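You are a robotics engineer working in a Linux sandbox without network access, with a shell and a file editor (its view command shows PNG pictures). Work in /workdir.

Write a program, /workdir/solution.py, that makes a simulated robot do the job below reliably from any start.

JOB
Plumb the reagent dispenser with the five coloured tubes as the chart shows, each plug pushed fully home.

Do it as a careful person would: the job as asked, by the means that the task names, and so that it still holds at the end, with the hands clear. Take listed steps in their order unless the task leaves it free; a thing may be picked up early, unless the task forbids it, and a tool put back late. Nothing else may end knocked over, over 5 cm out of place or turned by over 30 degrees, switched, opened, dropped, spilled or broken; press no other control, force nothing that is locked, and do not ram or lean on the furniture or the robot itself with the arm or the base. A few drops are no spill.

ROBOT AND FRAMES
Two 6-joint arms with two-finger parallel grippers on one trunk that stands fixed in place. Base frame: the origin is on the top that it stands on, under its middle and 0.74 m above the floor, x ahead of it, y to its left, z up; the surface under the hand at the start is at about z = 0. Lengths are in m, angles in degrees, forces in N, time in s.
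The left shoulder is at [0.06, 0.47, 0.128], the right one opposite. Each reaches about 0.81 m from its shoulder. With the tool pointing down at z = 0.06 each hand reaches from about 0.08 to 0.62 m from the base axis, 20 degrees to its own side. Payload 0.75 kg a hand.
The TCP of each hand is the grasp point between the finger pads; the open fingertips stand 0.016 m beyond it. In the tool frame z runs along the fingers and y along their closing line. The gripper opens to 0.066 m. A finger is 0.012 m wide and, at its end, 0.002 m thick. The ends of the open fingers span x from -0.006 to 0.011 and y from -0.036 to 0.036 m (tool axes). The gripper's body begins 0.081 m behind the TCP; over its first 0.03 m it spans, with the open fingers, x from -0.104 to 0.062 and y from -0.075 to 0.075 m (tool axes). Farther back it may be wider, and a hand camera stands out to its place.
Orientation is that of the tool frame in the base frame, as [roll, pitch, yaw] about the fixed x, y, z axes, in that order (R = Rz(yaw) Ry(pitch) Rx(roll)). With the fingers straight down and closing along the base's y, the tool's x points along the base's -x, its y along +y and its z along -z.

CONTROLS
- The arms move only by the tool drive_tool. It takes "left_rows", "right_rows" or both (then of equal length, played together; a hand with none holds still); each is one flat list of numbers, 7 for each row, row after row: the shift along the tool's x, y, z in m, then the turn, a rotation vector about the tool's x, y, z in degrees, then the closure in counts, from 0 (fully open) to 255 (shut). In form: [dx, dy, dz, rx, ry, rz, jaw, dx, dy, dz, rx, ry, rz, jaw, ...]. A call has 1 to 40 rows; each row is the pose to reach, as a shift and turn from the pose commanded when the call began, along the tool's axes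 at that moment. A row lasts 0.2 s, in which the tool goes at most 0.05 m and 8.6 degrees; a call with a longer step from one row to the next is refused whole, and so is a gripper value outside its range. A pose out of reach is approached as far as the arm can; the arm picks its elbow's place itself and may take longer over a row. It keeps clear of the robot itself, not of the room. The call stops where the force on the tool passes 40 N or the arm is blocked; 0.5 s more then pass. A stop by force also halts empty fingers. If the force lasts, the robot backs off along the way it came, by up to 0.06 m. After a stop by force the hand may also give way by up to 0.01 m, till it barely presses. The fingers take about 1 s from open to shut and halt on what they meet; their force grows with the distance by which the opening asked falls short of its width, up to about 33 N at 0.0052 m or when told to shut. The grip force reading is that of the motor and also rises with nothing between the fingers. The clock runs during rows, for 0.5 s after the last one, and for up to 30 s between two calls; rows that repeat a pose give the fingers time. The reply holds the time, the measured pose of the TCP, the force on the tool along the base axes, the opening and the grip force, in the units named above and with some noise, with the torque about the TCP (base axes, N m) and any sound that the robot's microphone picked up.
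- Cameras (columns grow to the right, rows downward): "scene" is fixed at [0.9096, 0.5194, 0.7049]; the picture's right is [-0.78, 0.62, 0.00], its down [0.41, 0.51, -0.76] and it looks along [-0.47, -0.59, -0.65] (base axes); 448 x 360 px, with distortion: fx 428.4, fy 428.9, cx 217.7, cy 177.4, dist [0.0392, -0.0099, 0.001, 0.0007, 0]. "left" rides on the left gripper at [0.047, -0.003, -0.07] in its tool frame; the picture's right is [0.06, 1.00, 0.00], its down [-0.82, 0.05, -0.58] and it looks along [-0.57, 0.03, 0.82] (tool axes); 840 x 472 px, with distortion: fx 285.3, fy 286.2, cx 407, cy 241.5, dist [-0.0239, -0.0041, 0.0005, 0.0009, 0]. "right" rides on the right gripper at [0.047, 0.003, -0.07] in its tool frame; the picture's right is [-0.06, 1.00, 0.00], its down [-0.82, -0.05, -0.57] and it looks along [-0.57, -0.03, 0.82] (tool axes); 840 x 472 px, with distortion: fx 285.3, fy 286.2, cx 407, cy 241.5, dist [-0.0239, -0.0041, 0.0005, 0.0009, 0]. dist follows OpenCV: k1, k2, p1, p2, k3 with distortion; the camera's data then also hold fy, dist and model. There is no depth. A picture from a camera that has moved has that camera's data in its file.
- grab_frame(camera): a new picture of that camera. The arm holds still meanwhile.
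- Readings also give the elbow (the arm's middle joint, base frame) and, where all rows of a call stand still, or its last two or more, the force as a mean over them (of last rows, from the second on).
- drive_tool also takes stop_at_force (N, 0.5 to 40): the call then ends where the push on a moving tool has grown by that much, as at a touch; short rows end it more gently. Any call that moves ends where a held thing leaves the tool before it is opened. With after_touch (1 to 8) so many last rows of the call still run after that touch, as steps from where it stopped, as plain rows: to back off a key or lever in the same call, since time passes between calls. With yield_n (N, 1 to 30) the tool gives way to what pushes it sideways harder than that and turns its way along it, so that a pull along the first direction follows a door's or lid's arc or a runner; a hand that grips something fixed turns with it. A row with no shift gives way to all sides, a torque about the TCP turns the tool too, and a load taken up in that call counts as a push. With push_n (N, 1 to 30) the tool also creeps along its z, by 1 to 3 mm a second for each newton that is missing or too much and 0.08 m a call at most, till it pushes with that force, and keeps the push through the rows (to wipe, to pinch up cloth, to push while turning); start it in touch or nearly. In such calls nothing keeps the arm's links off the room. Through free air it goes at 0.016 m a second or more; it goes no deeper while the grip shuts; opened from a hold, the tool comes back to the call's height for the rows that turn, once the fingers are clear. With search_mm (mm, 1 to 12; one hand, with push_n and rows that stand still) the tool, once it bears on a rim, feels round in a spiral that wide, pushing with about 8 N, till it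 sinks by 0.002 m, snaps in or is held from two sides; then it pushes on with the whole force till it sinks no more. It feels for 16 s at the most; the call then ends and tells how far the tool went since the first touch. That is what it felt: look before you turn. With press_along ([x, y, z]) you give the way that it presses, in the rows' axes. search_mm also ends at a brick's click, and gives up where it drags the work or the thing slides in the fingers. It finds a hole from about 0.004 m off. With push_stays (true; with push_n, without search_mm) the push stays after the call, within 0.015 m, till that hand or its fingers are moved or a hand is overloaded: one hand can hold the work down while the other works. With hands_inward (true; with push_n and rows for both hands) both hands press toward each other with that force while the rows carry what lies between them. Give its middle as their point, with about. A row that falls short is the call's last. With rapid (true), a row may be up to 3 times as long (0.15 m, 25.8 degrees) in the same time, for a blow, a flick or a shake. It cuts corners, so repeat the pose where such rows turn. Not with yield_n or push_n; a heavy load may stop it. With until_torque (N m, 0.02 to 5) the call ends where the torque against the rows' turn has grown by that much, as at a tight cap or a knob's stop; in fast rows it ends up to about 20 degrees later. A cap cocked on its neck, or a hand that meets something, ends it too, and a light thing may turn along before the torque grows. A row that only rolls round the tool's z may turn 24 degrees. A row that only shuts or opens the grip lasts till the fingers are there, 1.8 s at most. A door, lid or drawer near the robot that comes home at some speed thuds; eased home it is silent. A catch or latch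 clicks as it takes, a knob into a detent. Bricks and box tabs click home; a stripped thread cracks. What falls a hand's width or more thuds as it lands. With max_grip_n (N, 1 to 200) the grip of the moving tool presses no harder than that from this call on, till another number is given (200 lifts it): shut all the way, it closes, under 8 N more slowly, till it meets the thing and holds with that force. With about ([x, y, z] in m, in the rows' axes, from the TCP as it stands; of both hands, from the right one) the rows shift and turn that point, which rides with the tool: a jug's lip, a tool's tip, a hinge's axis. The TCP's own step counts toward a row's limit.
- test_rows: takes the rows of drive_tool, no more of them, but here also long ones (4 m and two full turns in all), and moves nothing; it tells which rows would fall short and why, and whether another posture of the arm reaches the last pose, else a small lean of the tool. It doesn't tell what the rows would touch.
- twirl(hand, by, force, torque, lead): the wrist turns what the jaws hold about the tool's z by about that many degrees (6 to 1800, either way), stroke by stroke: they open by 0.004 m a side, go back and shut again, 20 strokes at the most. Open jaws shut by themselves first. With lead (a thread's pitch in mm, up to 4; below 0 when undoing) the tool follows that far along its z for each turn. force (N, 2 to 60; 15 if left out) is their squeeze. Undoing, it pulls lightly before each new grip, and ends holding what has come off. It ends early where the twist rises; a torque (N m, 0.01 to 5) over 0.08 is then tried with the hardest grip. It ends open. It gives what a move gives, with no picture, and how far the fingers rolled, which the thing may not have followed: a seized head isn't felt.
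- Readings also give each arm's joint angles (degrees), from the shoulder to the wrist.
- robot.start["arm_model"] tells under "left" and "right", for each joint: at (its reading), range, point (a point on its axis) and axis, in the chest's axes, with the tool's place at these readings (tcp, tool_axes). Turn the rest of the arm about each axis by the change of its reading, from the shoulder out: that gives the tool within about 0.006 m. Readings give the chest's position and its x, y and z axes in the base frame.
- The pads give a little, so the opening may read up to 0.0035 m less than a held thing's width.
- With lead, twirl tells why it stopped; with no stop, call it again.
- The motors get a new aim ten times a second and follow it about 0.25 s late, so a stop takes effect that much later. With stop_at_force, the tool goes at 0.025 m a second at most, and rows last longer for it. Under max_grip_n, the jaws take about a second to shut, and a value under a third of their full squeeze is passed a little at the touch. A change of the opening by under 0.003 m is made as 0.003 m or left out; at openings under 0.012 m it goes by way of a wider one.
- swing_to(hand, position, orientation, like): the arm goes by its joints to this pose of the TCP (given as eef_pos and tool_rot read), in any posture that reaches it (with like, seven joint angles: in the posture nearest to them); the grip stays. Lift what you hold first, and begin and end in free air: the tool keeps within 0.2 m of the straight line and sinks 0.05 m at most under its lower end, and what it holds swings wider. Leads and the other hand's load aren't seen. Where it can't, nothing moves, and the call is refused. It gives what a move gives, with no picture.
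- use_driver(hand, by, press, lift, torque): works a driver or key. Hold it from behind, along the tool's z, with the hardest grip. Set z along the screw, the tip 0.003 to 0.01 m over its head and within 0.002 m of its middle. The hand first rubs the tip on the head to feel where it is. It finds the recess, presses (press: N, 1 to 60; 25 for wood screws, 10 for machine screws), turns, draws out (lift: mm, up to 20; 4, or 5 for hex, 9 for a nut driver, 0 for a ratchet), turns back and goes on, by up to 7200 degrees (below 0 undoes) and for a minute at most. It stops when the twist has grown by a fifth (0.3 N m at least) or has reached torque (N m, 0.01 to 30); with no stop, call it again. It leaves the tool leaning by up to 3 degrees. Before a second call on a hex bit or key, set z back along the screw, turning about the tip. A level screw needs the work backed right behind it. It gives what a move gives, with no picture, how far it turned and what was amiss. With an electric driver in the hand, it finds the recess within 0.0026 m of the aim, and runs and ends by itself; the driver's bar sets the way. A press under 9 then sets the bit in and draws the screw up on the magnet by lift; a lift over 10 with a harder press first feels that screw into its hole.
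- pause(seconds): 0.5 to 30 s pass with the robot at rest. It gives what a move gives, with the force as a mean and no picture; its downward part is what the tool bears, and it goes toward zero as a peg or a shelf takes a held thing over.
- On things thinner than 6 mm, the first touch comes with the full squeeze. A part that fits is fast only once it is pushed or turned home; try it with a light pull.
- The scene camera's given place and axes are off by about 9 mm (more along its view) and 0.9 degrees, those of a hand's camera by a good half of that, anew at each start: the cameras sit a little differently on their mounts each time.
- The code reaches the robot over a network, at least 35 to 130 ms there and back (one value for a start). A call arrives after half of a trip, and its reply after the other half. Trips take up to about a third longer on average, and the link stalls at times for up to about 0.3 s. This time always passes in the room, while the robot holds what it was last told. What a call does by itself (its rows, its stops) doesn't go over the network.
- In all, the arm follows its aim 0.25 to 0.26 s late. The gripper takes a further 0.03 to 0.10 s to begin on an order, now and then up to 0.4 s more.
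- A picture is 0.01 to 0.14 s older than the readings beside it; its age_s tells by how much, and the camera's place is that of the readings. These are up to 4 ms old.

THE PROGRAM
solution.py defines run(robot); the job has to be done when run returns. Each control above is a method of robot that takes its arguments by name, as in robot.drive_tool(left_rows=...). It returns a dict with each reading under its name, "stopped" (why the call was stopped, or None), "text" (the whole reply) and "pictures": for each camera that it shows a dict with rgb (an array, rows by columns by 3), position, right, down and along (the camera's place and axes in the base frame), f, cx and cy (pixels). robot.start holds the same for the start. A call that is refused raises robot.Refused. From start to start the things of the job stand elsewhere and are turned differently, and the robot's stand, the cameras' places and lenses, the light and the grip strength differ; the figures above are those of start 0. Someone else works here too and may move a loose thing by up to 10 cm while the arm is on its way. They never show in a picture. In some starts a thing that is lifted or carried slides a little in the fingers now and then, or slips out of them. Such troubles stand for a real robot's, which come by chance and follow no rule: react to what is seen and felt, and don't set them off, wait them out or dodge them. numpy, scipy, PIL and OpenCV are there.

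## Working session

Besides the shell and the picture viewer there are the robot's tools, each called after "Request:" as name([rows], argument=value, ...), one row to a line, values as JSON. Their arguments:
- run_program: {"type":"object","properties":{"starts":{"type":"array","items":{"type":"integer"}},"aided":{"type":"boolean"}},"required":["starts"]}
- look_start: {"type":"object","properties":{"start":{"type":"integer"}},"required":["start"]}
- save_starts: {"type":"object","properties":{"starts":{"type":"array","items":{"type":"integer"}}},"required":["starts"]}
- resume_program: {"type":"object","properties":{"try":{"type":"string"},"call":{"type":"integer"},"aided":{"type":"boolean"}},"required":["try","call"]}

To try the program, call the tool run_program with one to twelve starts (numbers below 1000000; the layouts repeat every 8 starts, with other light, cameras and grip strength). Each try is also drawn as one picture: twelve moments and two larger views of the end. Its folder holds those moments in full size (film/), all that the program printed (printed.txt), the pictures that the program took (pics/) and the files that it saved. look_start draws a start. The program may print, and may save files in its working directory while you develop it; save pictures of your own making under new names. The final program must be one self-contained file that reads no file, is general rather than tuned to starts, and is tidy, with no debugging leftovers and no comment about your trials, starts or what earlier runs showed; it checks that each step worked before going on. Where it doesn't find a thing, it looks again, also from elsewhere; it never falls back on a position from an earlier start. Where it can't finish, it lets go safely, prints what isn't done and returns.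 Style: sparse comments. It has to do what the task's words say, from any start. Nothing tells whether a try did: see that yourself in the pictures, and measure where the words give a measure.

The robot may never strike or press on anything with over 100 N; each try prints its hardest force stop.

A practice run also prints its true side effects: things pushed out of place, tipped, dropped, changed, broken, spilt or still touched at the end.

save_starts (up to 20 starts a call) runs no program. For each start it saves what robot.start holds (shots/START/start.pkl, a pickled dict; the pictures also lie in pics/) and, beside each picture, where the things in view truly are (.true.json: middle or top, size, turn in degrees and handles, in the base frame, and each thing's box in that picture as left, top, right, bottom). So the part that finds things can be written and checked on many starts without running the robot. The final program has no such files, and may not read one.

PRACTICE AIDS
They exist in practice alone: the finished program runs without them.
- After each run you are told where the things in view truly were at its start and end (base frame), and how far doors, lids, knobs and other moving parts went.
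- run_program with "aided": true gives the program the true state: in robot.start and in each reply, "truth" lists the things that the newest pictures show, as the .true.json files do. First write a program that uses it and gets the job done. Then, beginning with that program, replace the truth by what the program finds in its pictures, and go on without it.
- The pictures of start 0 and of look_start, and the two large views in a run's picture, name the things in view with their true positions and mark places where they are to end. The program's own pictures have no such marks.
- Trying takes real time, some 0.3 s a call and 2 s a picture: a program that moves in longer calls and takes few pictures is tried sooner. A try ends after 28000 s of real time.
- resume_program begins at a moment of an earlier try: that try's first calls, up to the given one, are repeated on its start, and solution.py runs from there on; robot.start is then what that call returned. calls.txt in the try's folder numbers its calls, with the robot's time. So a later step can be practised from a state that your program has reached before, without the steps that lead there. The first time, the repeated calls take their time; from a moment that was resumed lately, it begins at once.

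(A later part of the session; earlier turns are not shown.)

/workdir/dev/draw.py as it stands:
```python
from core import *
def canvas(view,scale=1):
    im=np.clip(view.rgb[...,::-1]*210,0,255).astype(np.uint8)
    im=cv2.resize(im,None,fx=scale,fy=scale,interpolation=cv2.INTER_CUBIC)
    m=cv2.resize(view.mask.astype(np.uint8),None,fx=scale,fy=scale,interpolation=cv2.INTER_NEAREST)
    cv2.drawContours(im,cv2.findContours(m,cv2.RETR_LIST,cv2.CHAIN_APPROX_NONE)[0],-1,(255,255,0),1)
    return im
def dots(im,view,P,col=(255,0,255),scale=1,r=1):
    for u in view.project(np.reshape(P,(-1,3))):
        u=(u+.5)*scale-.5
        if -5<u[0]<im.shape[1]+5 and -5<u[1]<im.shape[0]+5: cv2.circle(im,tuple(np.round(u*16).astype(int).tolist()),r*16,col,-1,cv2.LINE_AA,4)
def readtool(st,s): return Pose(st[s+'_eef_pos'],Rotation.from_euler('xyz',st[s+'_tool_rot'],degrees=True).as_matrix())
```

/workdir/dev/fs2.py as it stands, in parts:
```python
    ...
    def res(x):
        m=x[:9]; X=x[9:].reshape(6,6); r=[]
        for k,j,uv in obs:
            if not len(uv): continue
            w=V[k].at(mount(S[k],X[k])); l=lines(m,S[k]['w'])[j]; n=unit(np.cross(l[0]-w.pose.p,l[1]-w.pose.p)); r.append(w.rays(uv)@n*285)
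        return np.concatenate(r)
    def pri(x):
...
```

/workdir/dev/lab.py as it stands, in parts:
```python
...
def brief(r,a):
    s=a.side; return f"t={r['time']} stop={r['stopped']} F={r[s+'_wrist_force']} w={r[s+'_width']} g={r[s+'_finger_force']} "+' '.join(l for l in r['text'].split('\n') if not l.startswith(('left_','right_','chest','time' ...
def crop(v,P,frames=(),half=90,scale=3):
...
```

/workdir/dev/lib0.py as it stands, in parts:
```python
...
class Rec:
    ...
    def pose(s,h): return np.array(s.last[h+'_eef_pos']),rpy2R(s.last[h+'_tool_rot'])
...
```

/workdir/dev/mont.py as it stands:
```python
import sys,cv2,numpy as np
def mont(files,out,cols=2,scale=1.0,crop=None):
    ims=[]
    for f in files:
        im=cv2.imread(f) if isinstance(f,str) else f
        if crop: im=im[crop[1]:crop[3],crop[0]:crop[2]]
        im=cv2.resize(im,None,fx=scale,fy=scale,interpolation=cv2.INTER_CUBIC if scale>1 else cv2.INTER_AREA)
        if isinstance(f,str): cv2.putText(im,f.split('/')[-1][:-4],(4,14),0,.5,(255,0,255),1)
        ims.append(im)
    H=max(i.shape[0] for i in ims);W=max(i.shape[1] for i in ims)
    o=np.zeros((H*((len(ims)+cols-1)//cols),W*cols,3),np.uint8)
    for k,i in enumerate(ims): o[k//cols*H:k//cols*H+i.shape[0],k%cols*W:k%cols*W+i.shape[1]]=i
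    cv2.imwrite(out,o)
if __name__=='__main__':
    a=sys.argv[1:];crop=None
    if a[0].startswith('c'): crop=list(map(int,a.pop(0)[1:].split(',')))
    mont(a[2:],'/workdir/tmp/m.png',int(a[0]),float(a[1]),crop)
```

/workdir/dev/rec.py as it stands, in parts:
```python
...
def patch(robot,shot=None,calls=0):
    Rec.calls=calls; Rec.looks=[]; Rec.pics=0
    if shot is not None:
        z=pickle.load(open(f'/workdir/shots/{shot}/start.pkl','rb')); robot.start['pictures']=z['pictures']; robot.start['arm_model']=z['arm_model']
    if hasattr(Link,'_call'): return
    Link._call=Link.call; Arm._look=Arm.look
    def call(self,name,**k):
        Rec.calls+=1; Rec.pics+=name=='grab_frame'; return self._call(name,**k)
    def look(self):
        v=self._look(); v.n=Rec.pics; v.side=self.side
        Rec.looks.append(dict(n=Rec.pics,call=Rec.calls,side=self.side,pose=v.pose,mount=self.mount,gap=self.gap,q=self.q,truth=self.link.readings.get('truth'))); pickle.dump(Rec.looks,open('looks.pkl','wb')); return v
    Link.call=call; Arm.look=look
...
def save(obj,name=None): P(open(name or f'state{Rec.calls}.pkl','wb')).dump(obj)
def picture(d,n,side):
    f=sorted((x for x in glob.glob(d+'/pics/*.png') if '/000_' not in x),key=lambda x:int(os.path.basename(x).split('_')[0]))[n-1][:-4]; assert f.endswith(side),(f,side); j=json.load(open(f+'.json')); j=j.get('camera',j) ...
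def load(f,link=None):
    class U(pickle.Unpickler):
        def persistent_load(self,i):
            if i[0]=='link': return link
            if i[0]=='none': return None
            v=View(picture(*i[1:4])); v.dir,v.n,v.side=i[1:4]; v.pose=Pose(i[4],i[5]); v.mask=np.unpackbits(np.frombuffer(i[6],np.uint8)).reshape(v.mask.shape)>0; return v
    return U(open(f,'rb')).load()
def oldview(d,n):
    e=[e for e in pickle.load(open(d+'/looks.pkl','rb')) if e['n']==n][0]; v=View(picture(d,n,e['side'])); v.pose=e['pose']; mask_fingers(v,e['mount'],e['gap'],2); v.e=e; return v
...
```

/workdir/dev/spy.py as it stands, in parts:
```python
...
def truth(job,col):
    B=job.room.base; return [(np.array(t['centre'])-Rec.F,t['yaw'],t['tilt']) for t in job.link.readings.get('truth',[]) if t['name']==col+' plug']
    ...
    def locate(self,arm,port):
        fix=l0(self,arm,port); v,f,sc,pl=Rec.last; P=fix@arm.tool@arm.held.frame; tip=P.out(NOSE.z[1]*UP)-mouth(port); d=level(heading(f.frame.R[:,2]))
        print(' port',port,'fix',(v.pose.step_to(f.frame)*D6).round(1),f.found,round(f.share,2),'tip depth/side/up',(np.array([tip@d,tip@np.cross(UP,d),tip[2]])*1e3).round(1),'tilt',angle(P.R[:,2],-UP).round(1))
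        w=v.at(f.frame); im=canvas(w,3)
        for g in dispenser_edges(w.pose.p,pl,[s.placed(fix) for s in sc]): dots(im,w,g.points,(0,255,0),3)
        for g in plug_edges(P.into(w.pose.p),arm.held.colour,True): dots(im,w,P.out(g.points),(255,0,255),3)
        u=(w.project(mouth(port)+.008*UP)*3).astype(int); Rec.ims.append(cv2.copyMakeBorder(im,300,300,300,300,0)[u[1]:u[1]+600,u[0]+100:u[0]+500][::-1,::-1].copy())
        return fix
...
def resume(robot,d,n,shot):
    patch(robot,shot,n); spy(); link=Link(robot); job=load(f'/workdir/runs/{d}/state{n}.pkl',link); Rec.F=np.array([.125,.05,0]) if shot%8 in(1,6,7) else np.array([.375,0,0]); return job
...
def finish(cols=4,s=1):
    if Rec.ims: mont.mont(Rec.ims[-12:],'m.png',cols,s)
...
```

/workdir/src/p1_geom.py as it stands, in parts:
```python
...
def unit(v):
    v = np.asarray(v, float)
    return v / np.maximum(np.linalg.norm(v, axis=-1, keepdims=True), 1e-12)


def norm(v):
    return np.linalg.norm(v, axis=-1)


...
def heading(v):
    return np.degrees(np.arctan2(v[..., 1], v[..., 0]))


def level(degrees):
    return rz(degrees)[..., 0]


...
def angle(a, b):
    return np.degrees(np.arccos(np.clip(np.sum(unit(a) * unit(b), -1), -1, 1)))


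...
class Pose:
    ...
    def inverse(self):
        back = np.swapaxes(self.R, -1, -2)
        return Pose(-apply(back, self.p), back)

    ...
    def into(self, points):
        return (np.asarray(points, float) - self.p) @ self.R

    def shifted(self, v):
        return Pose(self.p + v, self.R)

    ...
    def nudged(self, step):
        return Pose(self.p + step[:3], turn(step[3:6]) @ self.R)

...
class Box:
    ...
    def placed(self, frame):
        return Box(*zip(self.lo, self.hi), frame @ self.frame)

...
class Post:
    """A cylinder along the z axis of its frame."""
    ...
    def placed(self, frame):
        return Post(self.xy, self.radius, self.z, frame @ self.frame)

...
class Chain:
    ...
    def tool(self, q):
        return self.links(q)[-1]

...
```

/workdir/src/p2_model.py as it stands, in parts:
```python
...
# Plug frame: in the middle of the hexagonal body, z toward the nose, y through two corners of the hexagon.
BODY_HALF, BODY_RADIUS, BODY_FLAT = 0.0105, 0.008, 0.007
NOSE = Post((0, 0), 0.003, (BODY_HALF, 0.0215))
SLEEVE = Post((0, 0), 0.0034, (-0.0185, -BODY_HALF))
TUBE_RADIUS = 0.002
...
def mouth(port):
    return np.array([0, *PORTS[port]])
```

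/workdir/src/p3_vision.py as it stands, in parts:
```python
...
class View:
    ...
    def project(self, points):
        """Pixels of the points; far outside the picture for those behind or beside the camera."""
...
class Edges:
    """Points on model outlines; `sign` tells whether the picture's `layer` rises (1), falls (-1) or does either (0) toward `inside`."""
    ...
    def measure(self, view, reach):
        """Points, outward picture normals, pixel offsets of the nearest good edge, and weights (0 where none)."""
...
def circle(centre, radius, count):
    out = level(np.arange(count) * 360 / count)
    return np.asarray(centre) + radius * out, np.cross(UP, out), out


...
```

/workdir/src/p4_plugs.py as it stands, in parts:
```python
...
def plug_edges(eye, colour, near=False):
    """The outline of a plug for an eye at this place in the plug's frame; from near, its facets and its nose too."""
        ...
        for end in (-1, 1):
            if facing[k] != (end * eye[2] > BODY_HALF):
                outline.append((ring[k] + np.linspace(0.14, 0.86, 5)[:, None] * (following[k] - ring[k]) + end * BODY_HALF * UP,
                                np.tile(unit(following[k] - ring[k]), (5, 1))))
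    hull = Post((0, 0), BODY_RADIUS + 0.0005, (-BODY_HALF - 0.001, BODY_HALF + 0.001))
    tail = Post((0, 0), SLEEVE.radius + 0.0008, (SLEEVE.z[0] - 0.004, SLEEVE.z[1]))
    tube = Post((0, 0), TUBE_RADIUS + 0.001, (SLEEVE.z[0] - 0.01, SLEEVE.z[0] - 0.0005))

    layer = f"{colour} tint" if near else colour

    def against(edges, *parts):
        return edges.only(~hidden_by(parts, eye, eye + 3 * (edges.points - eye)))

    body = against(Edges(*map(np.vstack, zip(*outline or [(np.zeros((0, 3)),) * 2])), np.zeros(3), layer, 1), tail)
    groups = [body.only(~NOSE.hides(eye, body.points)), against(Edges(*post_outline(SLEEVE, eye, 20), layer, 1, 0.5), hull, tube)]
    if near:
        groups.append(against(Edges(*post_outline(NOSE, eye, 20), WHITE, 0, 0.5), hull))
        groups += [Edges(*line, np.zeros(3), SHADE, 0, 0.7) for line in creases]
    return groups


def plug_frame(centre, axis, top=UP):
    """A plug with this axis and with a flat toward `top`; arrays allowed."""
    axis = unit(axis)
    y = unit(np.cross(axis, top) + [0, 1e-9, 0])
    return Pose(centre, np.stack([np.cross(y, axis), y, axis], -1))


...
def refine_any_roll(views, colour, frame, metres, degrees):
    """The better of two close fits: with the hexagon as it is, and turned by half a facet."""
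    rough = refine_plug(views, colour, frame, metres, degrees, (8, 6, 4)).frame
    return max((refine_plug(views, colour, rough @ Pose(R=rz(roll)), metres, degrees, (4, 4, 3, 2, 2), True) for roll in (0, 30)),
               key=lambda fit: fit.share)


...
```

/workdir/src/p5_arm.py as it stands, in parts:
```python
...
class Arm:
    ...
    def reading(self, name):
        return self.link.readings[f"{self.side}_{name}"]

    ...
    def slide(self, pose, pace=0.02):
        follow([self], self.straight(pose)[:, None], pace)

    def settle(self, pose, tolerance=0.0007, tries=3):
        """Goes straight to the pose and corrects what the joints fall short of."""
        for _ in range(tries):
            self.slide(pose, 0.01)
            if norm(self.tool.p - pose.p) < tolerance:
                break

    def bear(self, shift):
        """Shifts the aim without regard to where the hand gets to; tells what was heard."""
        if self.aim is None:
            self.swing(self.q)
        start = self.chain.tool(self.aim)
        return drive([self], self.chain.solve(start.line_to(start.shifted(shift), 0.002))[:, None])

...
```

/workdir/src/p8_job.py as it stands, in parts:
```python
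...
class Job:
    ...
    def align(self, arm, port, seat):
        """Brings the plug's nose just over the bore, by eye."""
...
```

View /workdir/tmp/m.png

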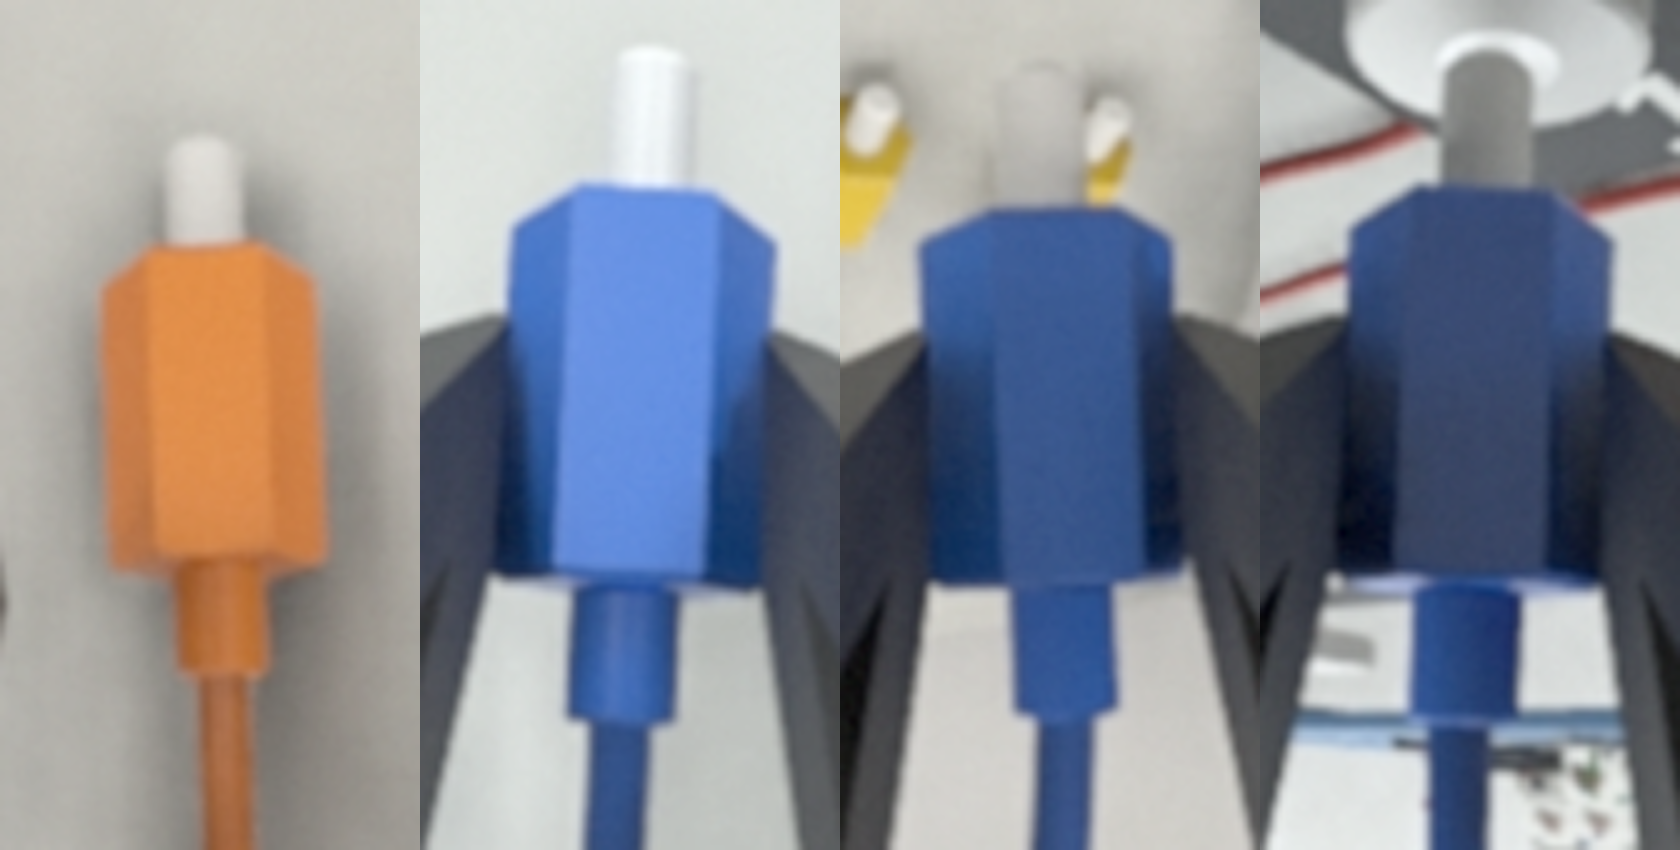

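```bash
cd /workdir/dev; cat > t15.py <<'E'
from spy import *
R='/workdir/runs/'
S=[]
def T(v,col,near):
    return min([(np.array(t['centre'])-[.375,0,0],t['yaw'],t['tilt']) for t in v.e['truth'] if t['name']==col+' plug'],key=lambda t:norm(t[0]-near))
for d,n,col,b in (('018_start3',13,'orange',.05),('018_start3',14,'orange',.02),('018_start3',15,'orange',0),('018_start3',18,'orange',.05),('018_start3',19,'orange',.02),('018_start3',20,'orange',0),
   ('019_start3',1,'blue',.05),('019_start3',2,'blue',.02),('019_start3',3,'blue',0),('019_start3',6,'blue',.05),('019_start3',7,'blue',.02),('019_start3',8,'blue',0),('020_start3',1,'blue',0),('020_start3',2,'blue',0)):
    v=oldview(R+d,n); tool=v.pose@v.e['mount'].inverse(); g=tool.out(PAD+[0,0,b]); c,yaw,tilt=T(v,col,g)
    ax0=tool.R@ry(53)[:,2]
    cands=[np.r_[np.sin(np.radians(tilt))*level(yaw+k)[:2],-np.cos(np.radians(tilt))] for k in (0,180)]
    ax=max(cands,key=lambda a:a@ax0)
    f=refine_any_roll([v],col,plug_frame(g+.0015*ax if b==0 else c-.0015*ax,ax,v.pose.p-g),.004,(.3,.3,20)).frame
    S.append([v,col,f,ax,c]); print(d,n,tilt,yaw,round(angle(ax,ax0),1),((f.p+.0015*ax-c)@v.pose.R*1e3).round(1))
pickle.dump([(s[0].e,s[1],s[2],s[3],s[4]) for s in S],open('../tmp/S.pkl','wb'))
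g0=np.array([10.5,3,11,3.4,8,0,0])
def shape(kind,P,g):
    P=P.copy(); h=g[0]*1e-3
    if kind=='nose': P[:,:2]*=g[1]/3; P[:,2]=h+(P[:,2]-.0105)*g[2]/11
    elif kind=='sleeve': P[:,:2]*=g[3]/3.4; P[:,2]=-h+(P[:,2]+.0105)*g[4]/8
    else: P[:,2]*=g[0]/10.5
    return P
g=g0.copy()
for it in range(4):
    M=[]
    for k,(v,col,f,ax,c) in enumerate(S):
        for j,e in enumerate(plug_edges(f.into(v.pose.p),col,True)):
            kind=['body','sleeve','nose'][j] if j<3 else 'crease'
            if not len(e.points): continue
            e2=Edges(shape(kind,e.points,g),e.tangents,e.inside,e.layer,e.sign,1.).placed(f)
            uv=v.project(e2.points); p,nn,o,w=e2.measure(v,2.)
            idx=[np.argmin(norm(e2.points-x)) for x in p]
            if len(idx): M.append((k,kind,e.points[idx],uv[idx]+nn*o[:,None],nn,np.sqrt(w)))
    def res(x):
        G=x[:7]; F=[S[k][2].nudged(x[7+6*k:13+6*k]*1e-3) for k in range(len(S))]; r=[]
        for k,kind,P,t,nn,w in M: r.append(w*(np.sum((S[k][0].project(F[k].out(shape(kind,P,G)))-t)*nn,1)+(G[5] if kind in('body','sleeve') else 0))/.3)
        for k,s in enumerate(S): r.append(np.cross(F[k].R[:,2],s[3])/np.radians(.7))
        return np.concatenate(r+[[G[6]]])
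    x=least_squares(res,np.r_[g,np.zeros(6*len(S))],loss='soft_l1').x; g=x[:7]; print(g.round(2),np.median(np.abs(res(x)))*.3)
    for k,s in enumerate(S): s[2]=s[2].nudged(x[7+6*k:13+6*k]*1e-3)
for v,col,f,ax,c in S: print(((f.p+(g[2]-g[4])/2e3*ax-c)@v.pose.R*1e3).round(1),round(angle(f.R[:,2],ax),1),end=' | ')
E
python t15.py
```

```text
018_start3 13 90 -77.0 2.5 [-1.7  0.  -1.2]
018_start3 14 90 -77.0 2.7 [-1.4 -0.  -1.6]
018_start3 15 90 27.0 73.1 [0.9 1.5 8.2]
018_start3 18 12 -93.0 15.4 [ 0.8  0.3 -1.6]
018_start3 19 12 -93.0 16.5 [ 0.6 -0.2 -1.2]
018_start3 20 12 -93.0 14.9 [ 0.9  0.7 -0.7]
019_start3 1 90 -88.0 3.4 [ 0.2  0.6 -0.9]
019_start3 2 90 -88.0 3.4 [-0.   0.5 -0.5]
019_start3 3 90 123.0 35.0 [-1.7  0.9 -0.4]
019_start3 6 13 -34.0 16.0 [ 0.1 -0.1 -0. ]
019_start3 7 13 -34.0 15.8 [ 0.1 -0.2  0.9]
019_start3 8 13 -34.0 15.5 [-0.6  0.1  2.7]Traceback (most recent call last):
  File "/workdir/dev/t15.py", line 8, in <module>
    v=oldview(R+d,n); tool=v.pose@v.e['mount'].inverse(); g=tool.out(PAD+[0,0,b]); c,yaw,tilt=T(v,col,g)
  File "/workdir/dev/rec.py", line 34, in oldview
    e=[e for e in pickle.load(open(d+'/looks.pkl','rb')) if e['n']==n][0]; v=View(picture(d,n,e['side'])); v.pose=e['pose']; mask_fingers(v,e['mount'],e['gap'],2); v.e=e; return v
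                                                                                  ~~~~~~~^^^^^^^^^^^^^^^
  File "/workdir/dev/rec.py", line 25, in picture
    f=sorted((x for x in glob.glob(d+'/pics/*.png') if '/000_' not in x),key=lambda x:int(os.path.basename(x).split('_')[0]))[n-1][:-4]; assert f.endswith(side),(f,side); j=json.load(open(f+'.json')); j=j.get('camera',j); j['rgb']=cv2.imread(f+'.png')[...,::-1]; return j
                                                                                                                                                ~~~~~~~~~~^^^^^^
AssertionError: ('/workdir/runs/020_start3/pics/072_right', 'left')
```

```bash
cd /workdir/dev; ls ../runs/020_start3/pics ../runs/019_start3/pics | grep -v json | tr '\n' ' '; cat ../runs/020_start3/calls.txt | tail -12 | tr '\n' ';'; cat ../runs/020_start3/pics/072_right.json | head -c 600
```

```text
../runs/019_start3/pics: 043_left.png 045_left.png 051_left.png 057_right.png 059_right.png 064_right.png 066_right.png 071_right.png  ../runs/020_start3/pics: 072_right.png 078_left.png 083_left.png 54 91.7 s drive_tool;55 92.9 s drive_tool;56 93.1 s grab_frame;57 101.4 s drive_tool;58 102.6 s drive_tool;59 103.4 s drive_tool;60 104.2 s drive_tool;61 104.2 s grab_frame;62 105.2 s drive_tool;63 106.0 s drive_tool;64 106.8 s drive_tool;65 106.9 s grab_frame;{"position": [0.4813, -0.1161, 0.1093], "right": [-0.9888, -0.0197, 0.148], "down": [0.1412, 0.2002, 0.9696], "along": [-0.0488, 0.9795, -0.1953], "f": 285.3, "cx": 407.0, "cy": 241.5, "fy": 286.2, "dist": [-0.0239, -0.0041, 0.0005, 0.0009, 0], "model": "radial", "age_s": 0.052}
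```

```bash
cd /workdir/dev; python - <<'E'
s=open('rec.py').read()
a=s.index('def picture('); b=s.index('def load(')
s=s[:a]+'''def picture(d,n,side):
    fs=sorted((x for x in glob.glob(d+'/pics/*.png') if '/000_' not in x),key=lambda x:int(os.path.basename(x).split('_')[0]))
    if os.path.exists(d+'/skip'): fs=fs[1:]
    f=fs[n-1][:-4]; assert f.endswith(side),(f,side); j=json.load(open(f+'.json')); j=j.get('camera',j); j['rgb']=cv2.imread(f+'.png')[...,::-1]; return j
'''+s[b:]
s=s.replace("    if shot is not None:\n","    if shot is not None:\n        if robot.start.get('pictures'): open('skip','w')\n")
open('rec.py','w').write(s)
s=open('t15.py').read()
s=s.replace('''    cands=[np.r_[np.sin(np.radians(tilt))*level(yaw+k)[:2],-np.cos(np.radians(tilt))] for k in (0,180)]
    ax=max(cands,key=lambda a:a@ax0)
''','''    ax=np.r_[np.sin(np.radians(tilt))*unit(ax0[:2]),-np.cos(np.radians(tilt))] if tilt>45 else ax0
''').replace(".004,(.3,.3,20)",".004,(3,3,20)").replace("S.append([v,col,f,ax,c])","S.append([v,col,f,ax,c,tilt])")
s=s.replace("r.append(np.cross(F[k].R[:,2],s[3])/np.radians(.7))","r.append([(angle(F[k].R[:,2],-UP)-s[5])/.5])").replace("for v,col,f,ax,c in S: print(","for v,col,f,ax,c,t in S: ax=f.R[:,2]; print(").replace("round(angle(f.R[:,2],ax),1)","round(angle(ax,-UP),1),t,round(angle(ax,(v.pose@v.e['mount'].inverse()).R[:,2]),1)").replace("end=' | '","")
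s=s.replace("; print(d,n,tilt,yaw,round(angle(ax,ax0),1),((f.p+.0015*ax-c)@v.pose.R*1e3).round(1))","")
open('t15.py','w').write(s)
E
touch ../runs/020_start3/skip; python t15.py
```

```text
Traceback (most recent call last):
  File "/workdir/dev/t15.py", line 24, in <module>
    for k,(v,col,f,ax,c) in enumerate(S):
          ^^^^^^^^^^^^^^
ValueError: too many values to unpack (expected 5)
```

```bash
cd /workdir/dev; sed -i 's/for k,(v,col,f,ax,c) in/for k,(v,col,f,ax,c,t) in/' t15.py; python t15.py
```

```text
[10.42  2.61 10.38  3.17  7.94 -0.39 -0.  ] 0.1204157390906791
[10.41  2.54 10.2   3.17  7.98 -0.37  0.  ] 0.15116473148584478
[10.4   2.56 10.21  3.17  7.99 -0.4  -0.  ] 0.14639816863681238
[10.4   2.56 10.21  3.17  7.98 -0.4   0.  ] 0.14845970944925677
[-1.7  1.2 -3.7] 86.0 90 48.1
[-1.3  0.7 -3.2] 86.1 90 49.1
[-1.1  0.3 -2.4] 86.2 90 49.5
[ 0.8  1.5 -3.6] 12.1 12 46.8
[ 0.2  1.  -3.8] 12.1 12 50.4
[ 0.6  1.4 -3.1] 12.7 12 51.2
[ 0.3  1.7 -3.2] 86.5 90 51.4
[ 0.   1.4 -2.5] 87.0 90 50.1
[ 0.2  1.5 -2.4] 87.2 90 50.4
[ 0.   0.8 -2.5] 12.3 13 55.2
[ 0.1  0.8 -2.5] 11.2 13 53.8
[ 0.2  1.3 -2.3] 11.1 13 53.8
[ 1.5  1.8 -1.8] 5.8 4 54.4
[ 1.3  1.9 -0.4] 2.8 8 47.9
```

```bash
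cd /workdir/dev; python - <<'E'
s=open('t15.py').read()
s=s.replace("-s[5])/.5])","-s[5])/.03,(F[k].p-s[4]+.001*F[k].R[:,2])@s[0].pose.R[:,2]/.0002])").replace("return np.concatenate(r+[[G[6]]])","return np.concatenate(r)")
s=s.replace("else: P[:,2]*=g[0]/10.5","else: P[:,2]*=g[0]/10.5; P[:,:2]*=1+g[6]/8").replace(",loss='soft_l1'",",loss='soft_l1',f_scale=3")
s+='''
ims=[]
for k in (1,2,7,8):
    v,col,f=S[k][:3]; Z=7; im=canvas(v,Z)
    for kk,kind,P,t,nn,w in M:
        if kk==k:
            dots(im,v,f.out(shape(kind,P,g)),scale=Z,r=2)
            for u,ww in zip(t,w):
                if ww>.3: cv2.circle(im,tuple(((u+.5)*Z-.5).round().astype(int).tolist()),2,(0,255,0),-1)
    u=(v.project(f.p)*Z).astype(int); ims.append(im[u[1]-520:u[1]+480,u[0]-215:u[0]+215])
mont.mont(ims,'../tmp/m.png',4,1)
'''
open('t15.py','w').write(s)
E
python t15.py
```

```text
[10.71  2.66 10.17  3.24  8.05 -0.3   0.15] 0.17890529021719573
[10.76  2.59  9.91  3.29  8.06 -0.43  0.2 ] 0.18520309625745449
[10.76  2.58  9.85  3.3   8.05 -0.45  0.2 ] 0.18953326236992724
[10.76  2.58  9.84  3.3   8.05 -0.43  0.2 ] 0.19417388512238534
[-1.7  0.3  0.1] 90.0 90 52.1
[-1.3  0.3 -0.3] 90.0 90 52.9
[-1.1  0.3 -0.3] 90.0 90 53.2
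[ 0.7  0.5 -0.2] 12.0 12 49.8
[ 0.1  0.6 -1.3] 12.0 12 53.3
[ 0.5  1.2 -1.1] 12.0 12 54.1
[0.1 0.7 0.2] 90.0 90 54.9
[-0.1  0.9  0.2] 90.0 90 53.1
[ 0.2  1.4 -0.5] 90.0 90 53.2
[0.1 0.1 0.7] 13.0 13 56.0
[0.1 0.5 0.2] 13.0 13 55.9
[ 0.2  1.3 -0.2] 13.0 13 56.0
[1.4 1.6 1.2] 4.0 4 52.7
[1.2 1.9 1.5] 8.0 8 53.2
```

View /workdir/tmp/m.png

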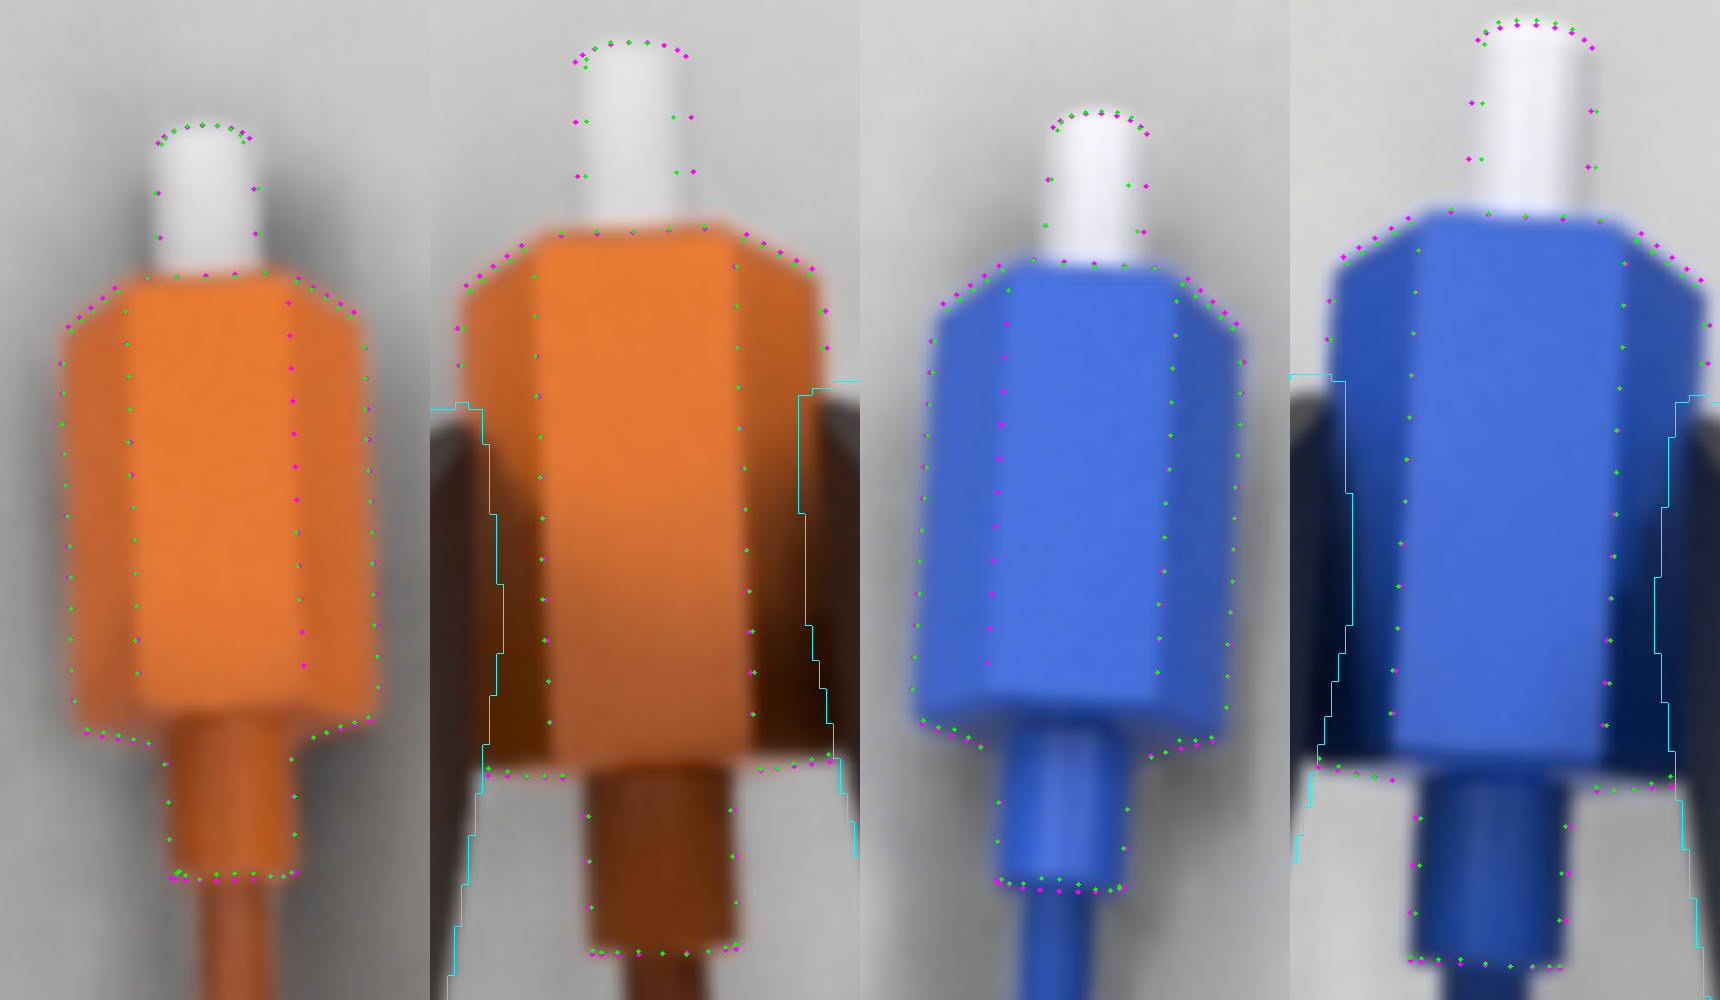

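```bash
cd /workdir/dev; python - <<'E'
s=open('t15.py').read()
s=s.replace("S=[]\n","S=[]; import sys; GAM=float(sys.argv[1]); FREE=float(sys.argv[2])\n")
s=s.replace("v=oldview(R+d,n);","v=oldview(R+d,n); raw=picture(R+d,n,v.e['side'])['rgb']/255.; lin=cv2.GaussianBlur((raw**GAM).astype(np.float32),(0,0),.6); wb=(v.rgb.mean((0,1))/raw.mean((0,1)))**GAM; lin*=wb; v.layers[col+' tint']=(lin@(1.5*np.sqrt(2/3)*np.cos(np.radians(HUES[col][0]-np.array([0,120,240]))))).astype(np.float32)*GAM**.7; v.layers[WHITE]=lin.min(2);")
s=s.replace("-s[5])/.03,","-s[5])/FREE,")
s=s[:s.index('for v,col,f,ax,c,t in S: ax')]+"print([round(angle(s[2].R[:,2],-UP)-s[5],1).item() for s in S],np.mean(np.minimum(res(x)**2,9)).round(3))\n"
s=s.replace("; print(g.round(2),np.median(np.abs(res(x)))*.3)","; it==3 and print(g.round(2))")
open('t16.py','w').write(s)
E
for g in 1 1.5 2.2; do for f in .03 30; do echo $g $f; python t16.py $g $f; done; done
```

```text
1 .03
[10.76  2.58  9.84  3.3   8.05 -0.43  0.2 ]
[-0.0, -0.0, -0.0, -0.0, 0.0, 0.0, -0.0, -0.0, -0.0, -0.0, -0.0, -0.0, -0.0, -0.0] 1.424
1 30
[10.66  2.64 10.64  3.24  8.23 -0.38  0.21]
[-5.2, -5.0, -4.8, 0.1, 0.2, 0.8, -4.9, -4.1, -3.8, -1.9, -2.4, -2.4, 1.4, -6.0] 1.143
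1.5 .03
[10.78  2.53  9.82  3.43  7.98 -0.18  0.2 ]
[-0.0, -0.0, -0.0, 0.0, 0.0, 0.0, -0.0, 0.0, -0.0, 0.0, -0.0, -0.0, -0.0, -0.0] 1.529
1.5 30
[10.69  2.58 10.56  3.39  8.13 -0.15  0.21]
[-4.8, -4.2, -4.4, 0.1, 0.3, 0.7, -5.2, -3.7, -3.5, -0.8, -1.6, -2.6, 1.7, -0.8] 1.262
2.2 .03
[10.77  2.52  9.88  3.52  7.97  0.12  0.22]
[-0.0, -0.0, -0.0, -0.0, 0.0, 0.0, -0.0, 0.0, -0.0, 0.0, 0.0, 0.0, 0.0, -0.0] 1.743
2.2 30
[10.7   2.54 10.46  3.48  8.07  0.17  0.21]
[-3.3, -2.8, -4.1, 0.0, 0.2, 0.8, -4.8, -3.0, -3.3, 0.1, -1.4, -3.0, 2.0, 0.4] 1.536
```

```bash
cd /workdir/dev; python - <<'E'
s=open('t16.py').read()
s=s.replace("v.layers[WHITE]=lin.min(2);","v.layers['Y']=(np.log(lin@[.3,.59,.11]+float(sys.argv[3]))*(.5+float(sys.argv[3]))).astype(np.float32);")
s=s.replace("e.inside,e.layer,e.sign,1.)","e.inside,'Y',0,1.)").replace("e2.measure(v,2.)","e2.measure(v,1.5)")
open('t17.py','w').write(s)
E
for c in 5 .3; do for f in .03 30; do echo $c $f; python t17.py 1 $f $c; done; done
```

```text
5 .03
[10.7   2.6   9.94  3.34  8.14 -0.32  0.15]
[-0.0, -0.0, -0.0, -0.0, 0.0, 0.1, -0.0, -0.0, 0.0, -0.0, 0.0, -0.0, -0.0, -0.0] 1.384
5 30
[10.61  2.63 10.55  3.3   8.25 -0.29  0.18]
[-6.1, -5.4, -4.2, 0.2, 0.2, 1.0, -3.3, -3.2, -2.6, -2.9, -0.7, -2.6, 3.0, -4.8] 1.146
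.3 .03
[10.72  2.63  9.85  3.37  8.22 -0.61  0.22]
[-0.0, -0.0, -0.0, 0.0, 0.0, 0.1, -0.0, -0.0, 0.0, -0.0, 0.0, -0.0, -0.0, -0.0] 1.393
.3 30
[10.61  2.7  10.52  3.31  8.36 -0.56  0.23]
[-6.5, -5.6, -4.0, 0.4, 0.3, 1.1, -3.5, -3.6, -2.7, -3.7, -0.5, -3.0, 3.5, -5.2] 1.166
```

```bash
cd /workdir/dev; cp t16.py t18.py; cat >> t18.py <<'E'
F=[S[k][2] for k in range(len(S))]
for k in range(len(S)):
    out={}
    for kk,kind,P,t,nn,w in M:
        if kk!=k: continue
        r=-(np.sum((S[k][0].project(F[k].out(shape(kind,P,g)))-t)*nn,1)+(g[5] if kind in('body','sleeve') else 0))
        eye=F[k].into(S[k][0].pose.p); lat=np.abs(P[:,:2]@np.cross(UP,unit(eye*[1,1,0]))[:2])
        for p,l,rr,ww in zip(P,lat,r,w):
            c=kind+(('_N' if p[2]>.0104 else '_S' if p[2]<-.0104 else '_side'+'+-'[int(p[2]<0)])+('f' if l<.004 else '') if kind=='body' else '_end' if abs(p[2])>.0184 and (p[2]<0 or p[2]>.0214) else '+-'[int(p[2]<0)])
            if ww>.4: out.setdefault(c,[]).append(rr)
    print(k,' '.join(f'{c}:{np.median(v):.1f}' for c,v in sorted(out.items())))
E
python t18.py 1 .03
```

```text
[10.76  2.58  9.84  3.3   8.05 -0.43  0.2 ]
[-0.0, -0.0, -0.0, -0.0, 0.0, 0.0, -0.0, -0.0, -0.0, -0.0, -0.0, -0.0, -0.0, -0.0] 1.424
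0 body_N:-0.2 body_Nf:0.2 body_S:-0.0 body_side+:0.2 body_side-:0.3 crease+:0.1 crease-:0.0 nose+:0.1 nose_end:-0.3 sleeve-:0.5 sleeve_end:-0.4
1 body_N:-0.1 body_Nf:0.4 body_S:0.1 body_side+:0.2 body_side-:0.2 crease+:0.1 crease-:0.0 nose+:0.5 nose_end:-0.3 sleeve-:0.6 sleeve_end:-0.2
2 body_N:-0.3 body_Nf:0.7 body_S:-0.1 body_side+:-0.3 crease+:0.1 crease-:0.2 nose+:-2.0 nose_end:-0.0 sleeve-:-0.1 sleeve_end:0.0
3 body_N:-0.1 body_Nf:0.1 body_S:0.1 body_side+:-0.0 body_side-:0.2 crease+:1.4 nose+:0.1 nose_end:0.1 sleeve-:0.2 sleeve_end:-0.1
4 body_N:-0.3 body_Nf:0.2 body_S:-0.0 body_side+:0.0 body_side-:-0.2 crease+:0.1 crease-:-0.0 nose+:0.2 nose_end:0.0 sleeve-:0.4 sleeve_end:0.1
5 body_N:-0.3 body_Nf:0.4 body_S:-0.2 body_Sf:2.7 body_side+:-0.4 crease+:0.4 crease-:0.3 nose+:0.4 nose_end:0.1 sleeve-:0.1 sleeve_end:0.2
6 body_N:-0.4 body_Nf:0.3 body_S:0.0 body_side+:0.2 body_side-:0.3 crease+:0.1 crease-:-0.0 nose+:-1.3 nose_end:0.1 sleeve-:0.5 sleeve_end:-0.4
7 body_N:-0.5 body_Nf:0.3 body_S:-0.1 body_side+:0.1 body_side-:0.3 crease+:0.1 crease-:0.0 nose+:-0.7 nose_end:0.2 sleeve-:0.5 sleeve_end:-0.2
8 body_N:-0.6 body_Nf:0.6 body_S:-0.1 body_side+:-0.2 crease+:0.1 crease-:0.4 nose+:-0.4 nose_end:0.6 sleeve-:-0.3 sleeve_end:0.1
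9 body_N:-0.3 body_Nf:0.2 body_S:-0.0 body_side+:-0.0 body_side-:-0.1 crease+:-0.1 nose+:0.7 nose_end:-1.3 sleeve-:0.0 sleeve_end:0.0
10 body_N:-0.2 body_Nf:0.4 body_S:-0.0 body_side+:-0.0 body_side-:-0.2 nose+:0.3 nose_end:-1.0 sleeve-:-0.1 sleeve_end:0.1
11 body_N:-0.4 body_Nf:0.4 body_S:0.3 body_Sf:0.4 body_side+:-0.5 crease+:-0.1 crease-:0.4 nose+:0.9 nose_end:1.6 sleeve-:-0.1 sleeve_end:-0.3
12 body_N:-0.6 body_Nf:1.1 body_S:-0.7 body_side+:-0.7 crease+:-0.5 crease-:0.1 nose+:0.3 nose_end:-0.2 sleeve-:-0.3 sleeve_end:0.9
13 body_N:-0.3 body_Nf:1.3 body_S:0.2 body_side+:-0.7 crease+:-0.2 crease-:0.1 nose+:1.2 nose_end:-0.7 sleeve-:-0.0 sleeve_end:-0.2
```

```bash
cd /workdir; python - <<'E'
p='src/p2_model.py'; s=open(p).read()
s=s.replace('''BODY_HALF, BODY_RADIUS, BODY_FLAT = 0.0105, 0.008, 0.007
NOSE = Post((0, 0), 0.003, (BODY_HALF, 0.0215))
SLEEVE = Post((0, 0), 0.0034, (-0.0185, -BODY_HALF))''','''BODY_HALF, BODY_RADIUS, BODY_FLAT = 0.0106, 0.0081, 0.007
NOSE = Post((0, 0), 0.0026, (BODY_HALF, 0.0206))
SLEEVE = Post((0, 0), 0.0033, (-0.0187, -BODY_HALF))''')
open(p,'w').write(s)
p='src/p4_plugs.py'; s=open(p).read()
s=s.replace("np.zeros(3), layer, 1), tail)","np.zeros(3), layer, 1), tail, tip)")
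s=s.replace('''
    layer = f"{colour} tint"''','''    tip = Post((0, 0), NOSE.radius + 0.001, (BODY_HALF + 0.0005, NOSE.z[1]))
    layer = f"{colour} tint"''')
open(p,'w').write(s)
E
cd dev; cat > t19.py <<'E'
from spy import *
R='/workdir/runs/'; out=[]
D=[('018_start3',n,'orange') for n in (13,14,15,18,19,20)]+[('019_start3',n,'blue') for n in (1,2,3,6,7,8)]+[('020_start3',n,'blue') for n in (1,2)]
lean=[52.5,52.9,53.2,53.5,53.5,54,53.5,53.1,53.2,56,56,56,53,53]
for (d,n,col),(e,_,f,ax,c),l in zip(D,pickle.load(open('../tmp/S.pkl','rb')),lean):
    v=oldview(R+d,n); tz=(v.pose@v.e['mount'].inverse()).R[:,2]
    for _ in range(3): F=refine_any_roll([v],col,f,.005,(8,8,20)); f=F.frame
    a=f.R[:,2]; dd=unit(np.cross(a,np.cross(v.pose.R[:,2],a)))
    out.append([angle(a,tz)-l,(f.p+.001*a-c)@dd*1e3,(f.p+.001*a-c)@a*1e3,F.share])
print(np.array(out).T.round(1))
E
python t19.py
```

```text
[[-3.5 -1.4 -0.7 -3.  -0.3 -0.  -2.4  0.3 -0.7 -2.8 -1.9 -2.6 -0.9 -1.6]
 [ 0.1 -0.4 -0.3  0.6 -1.1 -1.2  0.6  0.5 -0.2  1.9  0.5  0.2  1.6  1.6]
 [-0.  -0.2 -0.2 -0.1 -0.5 -1.2 -0.5 -0.7 -1.4  0.5 -0.3 -1.1 -1.3 -1.6]
 [ 0.8  0.9  0.9  0.7  0.8  0.9  0.8  0.8  0.7  0.7  0.6  0.7  0.8  0.8]]
```

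```bash
cd /workdir; cat > dev/e9.py <<'E'
from spy import *
def run(robot):
    job=resume(robot,'020_start3',65,3)
    try:
        a,port=list(job.ports.items())[0]; seat=job.seat
        fix=job.align(a,port,seat); d=level(heading(a.tool.R[:,2])); s=np.cross(UP,d)
        H=fix.inverse()@seat.shifted(HOVER*UP)@a.grasp
        def rep(): 
            P=fix@a.tool@a.held.frame; t=P.out(NOSE.z[1]*UP)-mouth(port); return (np.array([t@d,t@s,t[2]])*1e3).round(1).tolist(),round(a.reading('wrist_force')[2])
        for od,os_ in ((0,0),(2,0),(-2,0),(3.5,0),(-3.5,0),(0,2),(0,-3)):
            a.settle(H.shifted(.001*(od*d+os_*s)),.0004); o=[rep()]
            a.slide(a.tool.shifted(-.004*UP),.005); o.append(rep())
            for k in range(3): h=a.bear(-.003*UP); o.append(rep())
            print(od,os_,o,h,truth(job,'blue')[0][0]); job.locate(a,port)
            if h: break
            a.slide(H.shifted(.001*(od*d+os_*s)),.005)
    except Exception: print(traceback.format_exc()[-700:])
    finish(5,.7)
E
```

```text
(no output)
```

Request:
resume_program(try="020_start3", call=65, aided=true)

```text
start 3: the program ran to its end; ended at 168 s after 77 calls; force stops 0; side effects: plumb blue tube a is still touched; plumb blue tube b is still touched; picture: runs/021_start3/film.png
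truly, at the start (base frame, m): red tube middle [0.484, -0.176, 0.003]; red plug middle [0.508, -0.055, 0.007], turned -81.0 degrees; red plug middle [0.472, -0.053, 0.007], turned -81.0 degrees; yellow tube middle [0.495, 0.207, 0.003]; yellow plug middle [0.494, 0.086, 0.007], turned -153.0 degrees; yellow plug middle [0.461, 0.099, 0.007], turned -173.0 degrees; blue tube middle [0.544, 0.256, 0.003]; blue plug middle [0.559, 0.169, 0.007], turned -88.0 degrees; blue plug middle [0.523, 0.17, 0.007], turned -88.0 degrees; green tube middle [0.566, 0.011, 0.003]; green plug middle [0.582, -0.072, 0.007], turned -90.0 degrees; green plug middle [0.546, -0.07, 0.007], turned -81.0 degrees; orange tube middle [0.564, -0.338, 0.003]; orange plug middle [0.567, -0.25, 0.007], turned -74.0 degrees; orange plug middle [0.532, -0.256, 0.007], turned -77.0 degrees; tubing chart middle [0.188, 0.148, 0.133], turned 89.0 degrees
truly, at the end (base frame, m): red tube middle [0.484, -0.176, 0.003]; red plug middle [0.508, -0.055, 0.007], turned -81.0 degrees; red plug middle [0.472, -0.053, 0.007], turned -81.0 degrees; yellow tube middle [0.495, 0.207, 0.003]; yellow plug middle [0.494, 0.086, 0.007], turned -166.0 degrees; yellow plug middle [0.461, 0.099, 0.007], turned -175.0 degrees; blue tube middle [0.411, -0.105, 0.157]; blue plug middle [0.373, -0.073, 0.084], turned -39.0 degrees; blue plug middle [0.375, -0.157, 0.153], turned -23.0 degrees; green tube middle [0.566, 0.011, 0.003]; green plug middle [0.582, -0.072, 0.007], turned -90.0 degrees; green plug middle [0.546, -0.07, 0.007], turned -81.0 degrees; orange tube middle [0.564, -0.338, 0.003]; orange plug middle [0.567, -0.25, 0.007], turned -74.0 degrees; orange plug middle [0.532, -0.256, 0.007], turned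 -77.0 degrees; rinse bottle middle [0.375, -0.157, 0.064], turned 90.0 degrees
  0.2 -0.1  0.6 -0.4] 0.86
 port valve 1 fix [-1.7  0.3 -0.2 -0.1  0.4 -0.2] 45 0.7 tip depth/side/up [-0.2 -0.3  4.3] tilt 0.7
0 0 [([0.3, -0.1, 4.5], -2), ([0.3, -1.0, 2.1], 3), ([0.4, -0.2, 0.6], 5), ([0.5, -0.2, 0.5], 7), ([0.7, -0.3, 0.5], 9)]  [ 0.    -0.072  0.08 ]
 held l 5 gap 0.0146 pad [-1.4  0.  -0.8] lean 52.0 chg [ 0.1  0.  -0.4  0.1 -1.2  0.4] 0.71
 port valve 1 fix [-1.9  0.1 -0.3 -0.1  0.3 -0.1] 39 0.66 tip depth/side/up [ 0.8 -0.3  0.6] tilt 2.2
2 0 [([2.6, 2.4, 3.8], 2), ([3.0, 2.1, 1.1], 4), ([3.2, 2.2, 1.1], 6), ([4.2, 2.0, 1.0], 7), ([5.3, 1.7, 1.1], 8)]  [ 0.004 -0.074  0.08 ]
 held l 6 gap 0.0146 pad [-1.5  0.  -0.8] lean 52.6 chg [ 0.1 -0.  -0.1 -0.2  0.6  0.3] 0.82
 port valve 1 fix [-2.1  0.4 -0.6 -0.1  0.3 -0.2] 43 0.67 tip depth/side/up [4.8 1.7 1. ] tilt 1.9
-2 0 [([-2.3, 0.2, 4.4], -3), ([-2.2, -0.9, 2.2], 2), ([-1.0, -0.2, 0.9], 4), ([-0.5, -0.1, -0.1], 5), ([-0.5, -0.2, -0.5], 7)]  [-0.001 -0.072  0.079]
 held l 7 gap 0.0146 pad [-0.9  0.  -0.9] lean 48.3 chg [-0.3 -0.   0.6 -0.2 -4.3 -0.4] 0.69
 port valve 1 fix [-1.7  0.3 -0.4 -0.1  0.4 -0.2] 42 0.71 tip depth/side/up [ 1.8 -0.2 -0.8] tilt 5.9
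3.5 0 [([4.6, 1.0, 3.1], 1), ([5.7, 1.7, 1.5], 2), ([6.2, 1.1, 0.6], 3), ([6.9, 0.9, 0.6], 5), ([7.5, 0.8, 0.9], 8)]  [ 0.004 -0.075  0.08 ]
 held l 8 gap 0.0146 pad [-1.   0.  -0.7] lean 50.9 chg [-0.1  0.  -0.2 -0.2  2.6  0.3] 0.76
 port valve 1 fix [-1.9  0.1 -0.4 -0.1  0.3 -0.2] 45 0.7 tip depth/side/up [6.5 0.6 1. ] tilt 3.3
-3.5 0 [([-3.0, -1.0, 5.2], -3), ([-2.4, -0.4, 2.6], 3), ([-2.1, -0.4, 1.1], 5), ([-1.7, -0.3, 0.8], 4), ([-0.8, -0.1, -0.9], 5)]  [-0.001 -0.071  0.078]
 held l 9 gap 0.0146 pad [-0.6  0.1 -0.7] lean 44.6 chg [-0.2 -0.1  0.4 -0.4 -6.3 -0.1] 0.68
 port valve 1 fix [-1.2  0.4 -0.1 -0.1  0.7 -0.4] 45 0.76 tip depth/side/up [ 2.2 -0.1 -1. ] tilt 9.1
0 2 [([4.6, 3.4, 5.4], 0), ([5.9, 3.6, 2.9], 2), ([6.0, 3.5, 1.1], 5), ([6.6, 3.3, 1.1], 6), ([7.5, 3.0, 1.0], 6)]  [ 0.005 -0.072  0.08 ]
 held l 10 gap 0.0146 pad [-0.8  0.1 -0.6] lean 46.2 chg [ 0.1  0.  -0.3  0.1  1.6 -0.6] 0.75
 port valve 1 fix [-1.7  0.3 -0.3 -0.1  0.4 -0.2] 42 0.68 tip depth/side/up [6.8 2.7 1. ] tilt 8.4
0 -3 [([3.3, -3.7, 5.3], 2), ([3.4, -4.2, 2.4], 2), ([3.9, -3.0, 1.1], 4), ([4.6, -3.0, 1.1], 6), ([5.6, -3.1, 1.1], 7)]  [ 0.    -0.076  0.08 ]
 held l 11 gap 0.0146 pad [-0.9  0.1 -0.6] lean 46.9 chg [ 0.  -0.  -0.   0.   0.7  0.2] 0.82
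 port valve 1 fix [-1.9  0.  -0.4 -0.   0.3 -0.1] 43 0.67 tip depth/side/up [ 5.3 -3.3  1. ] tilt 7.5
```

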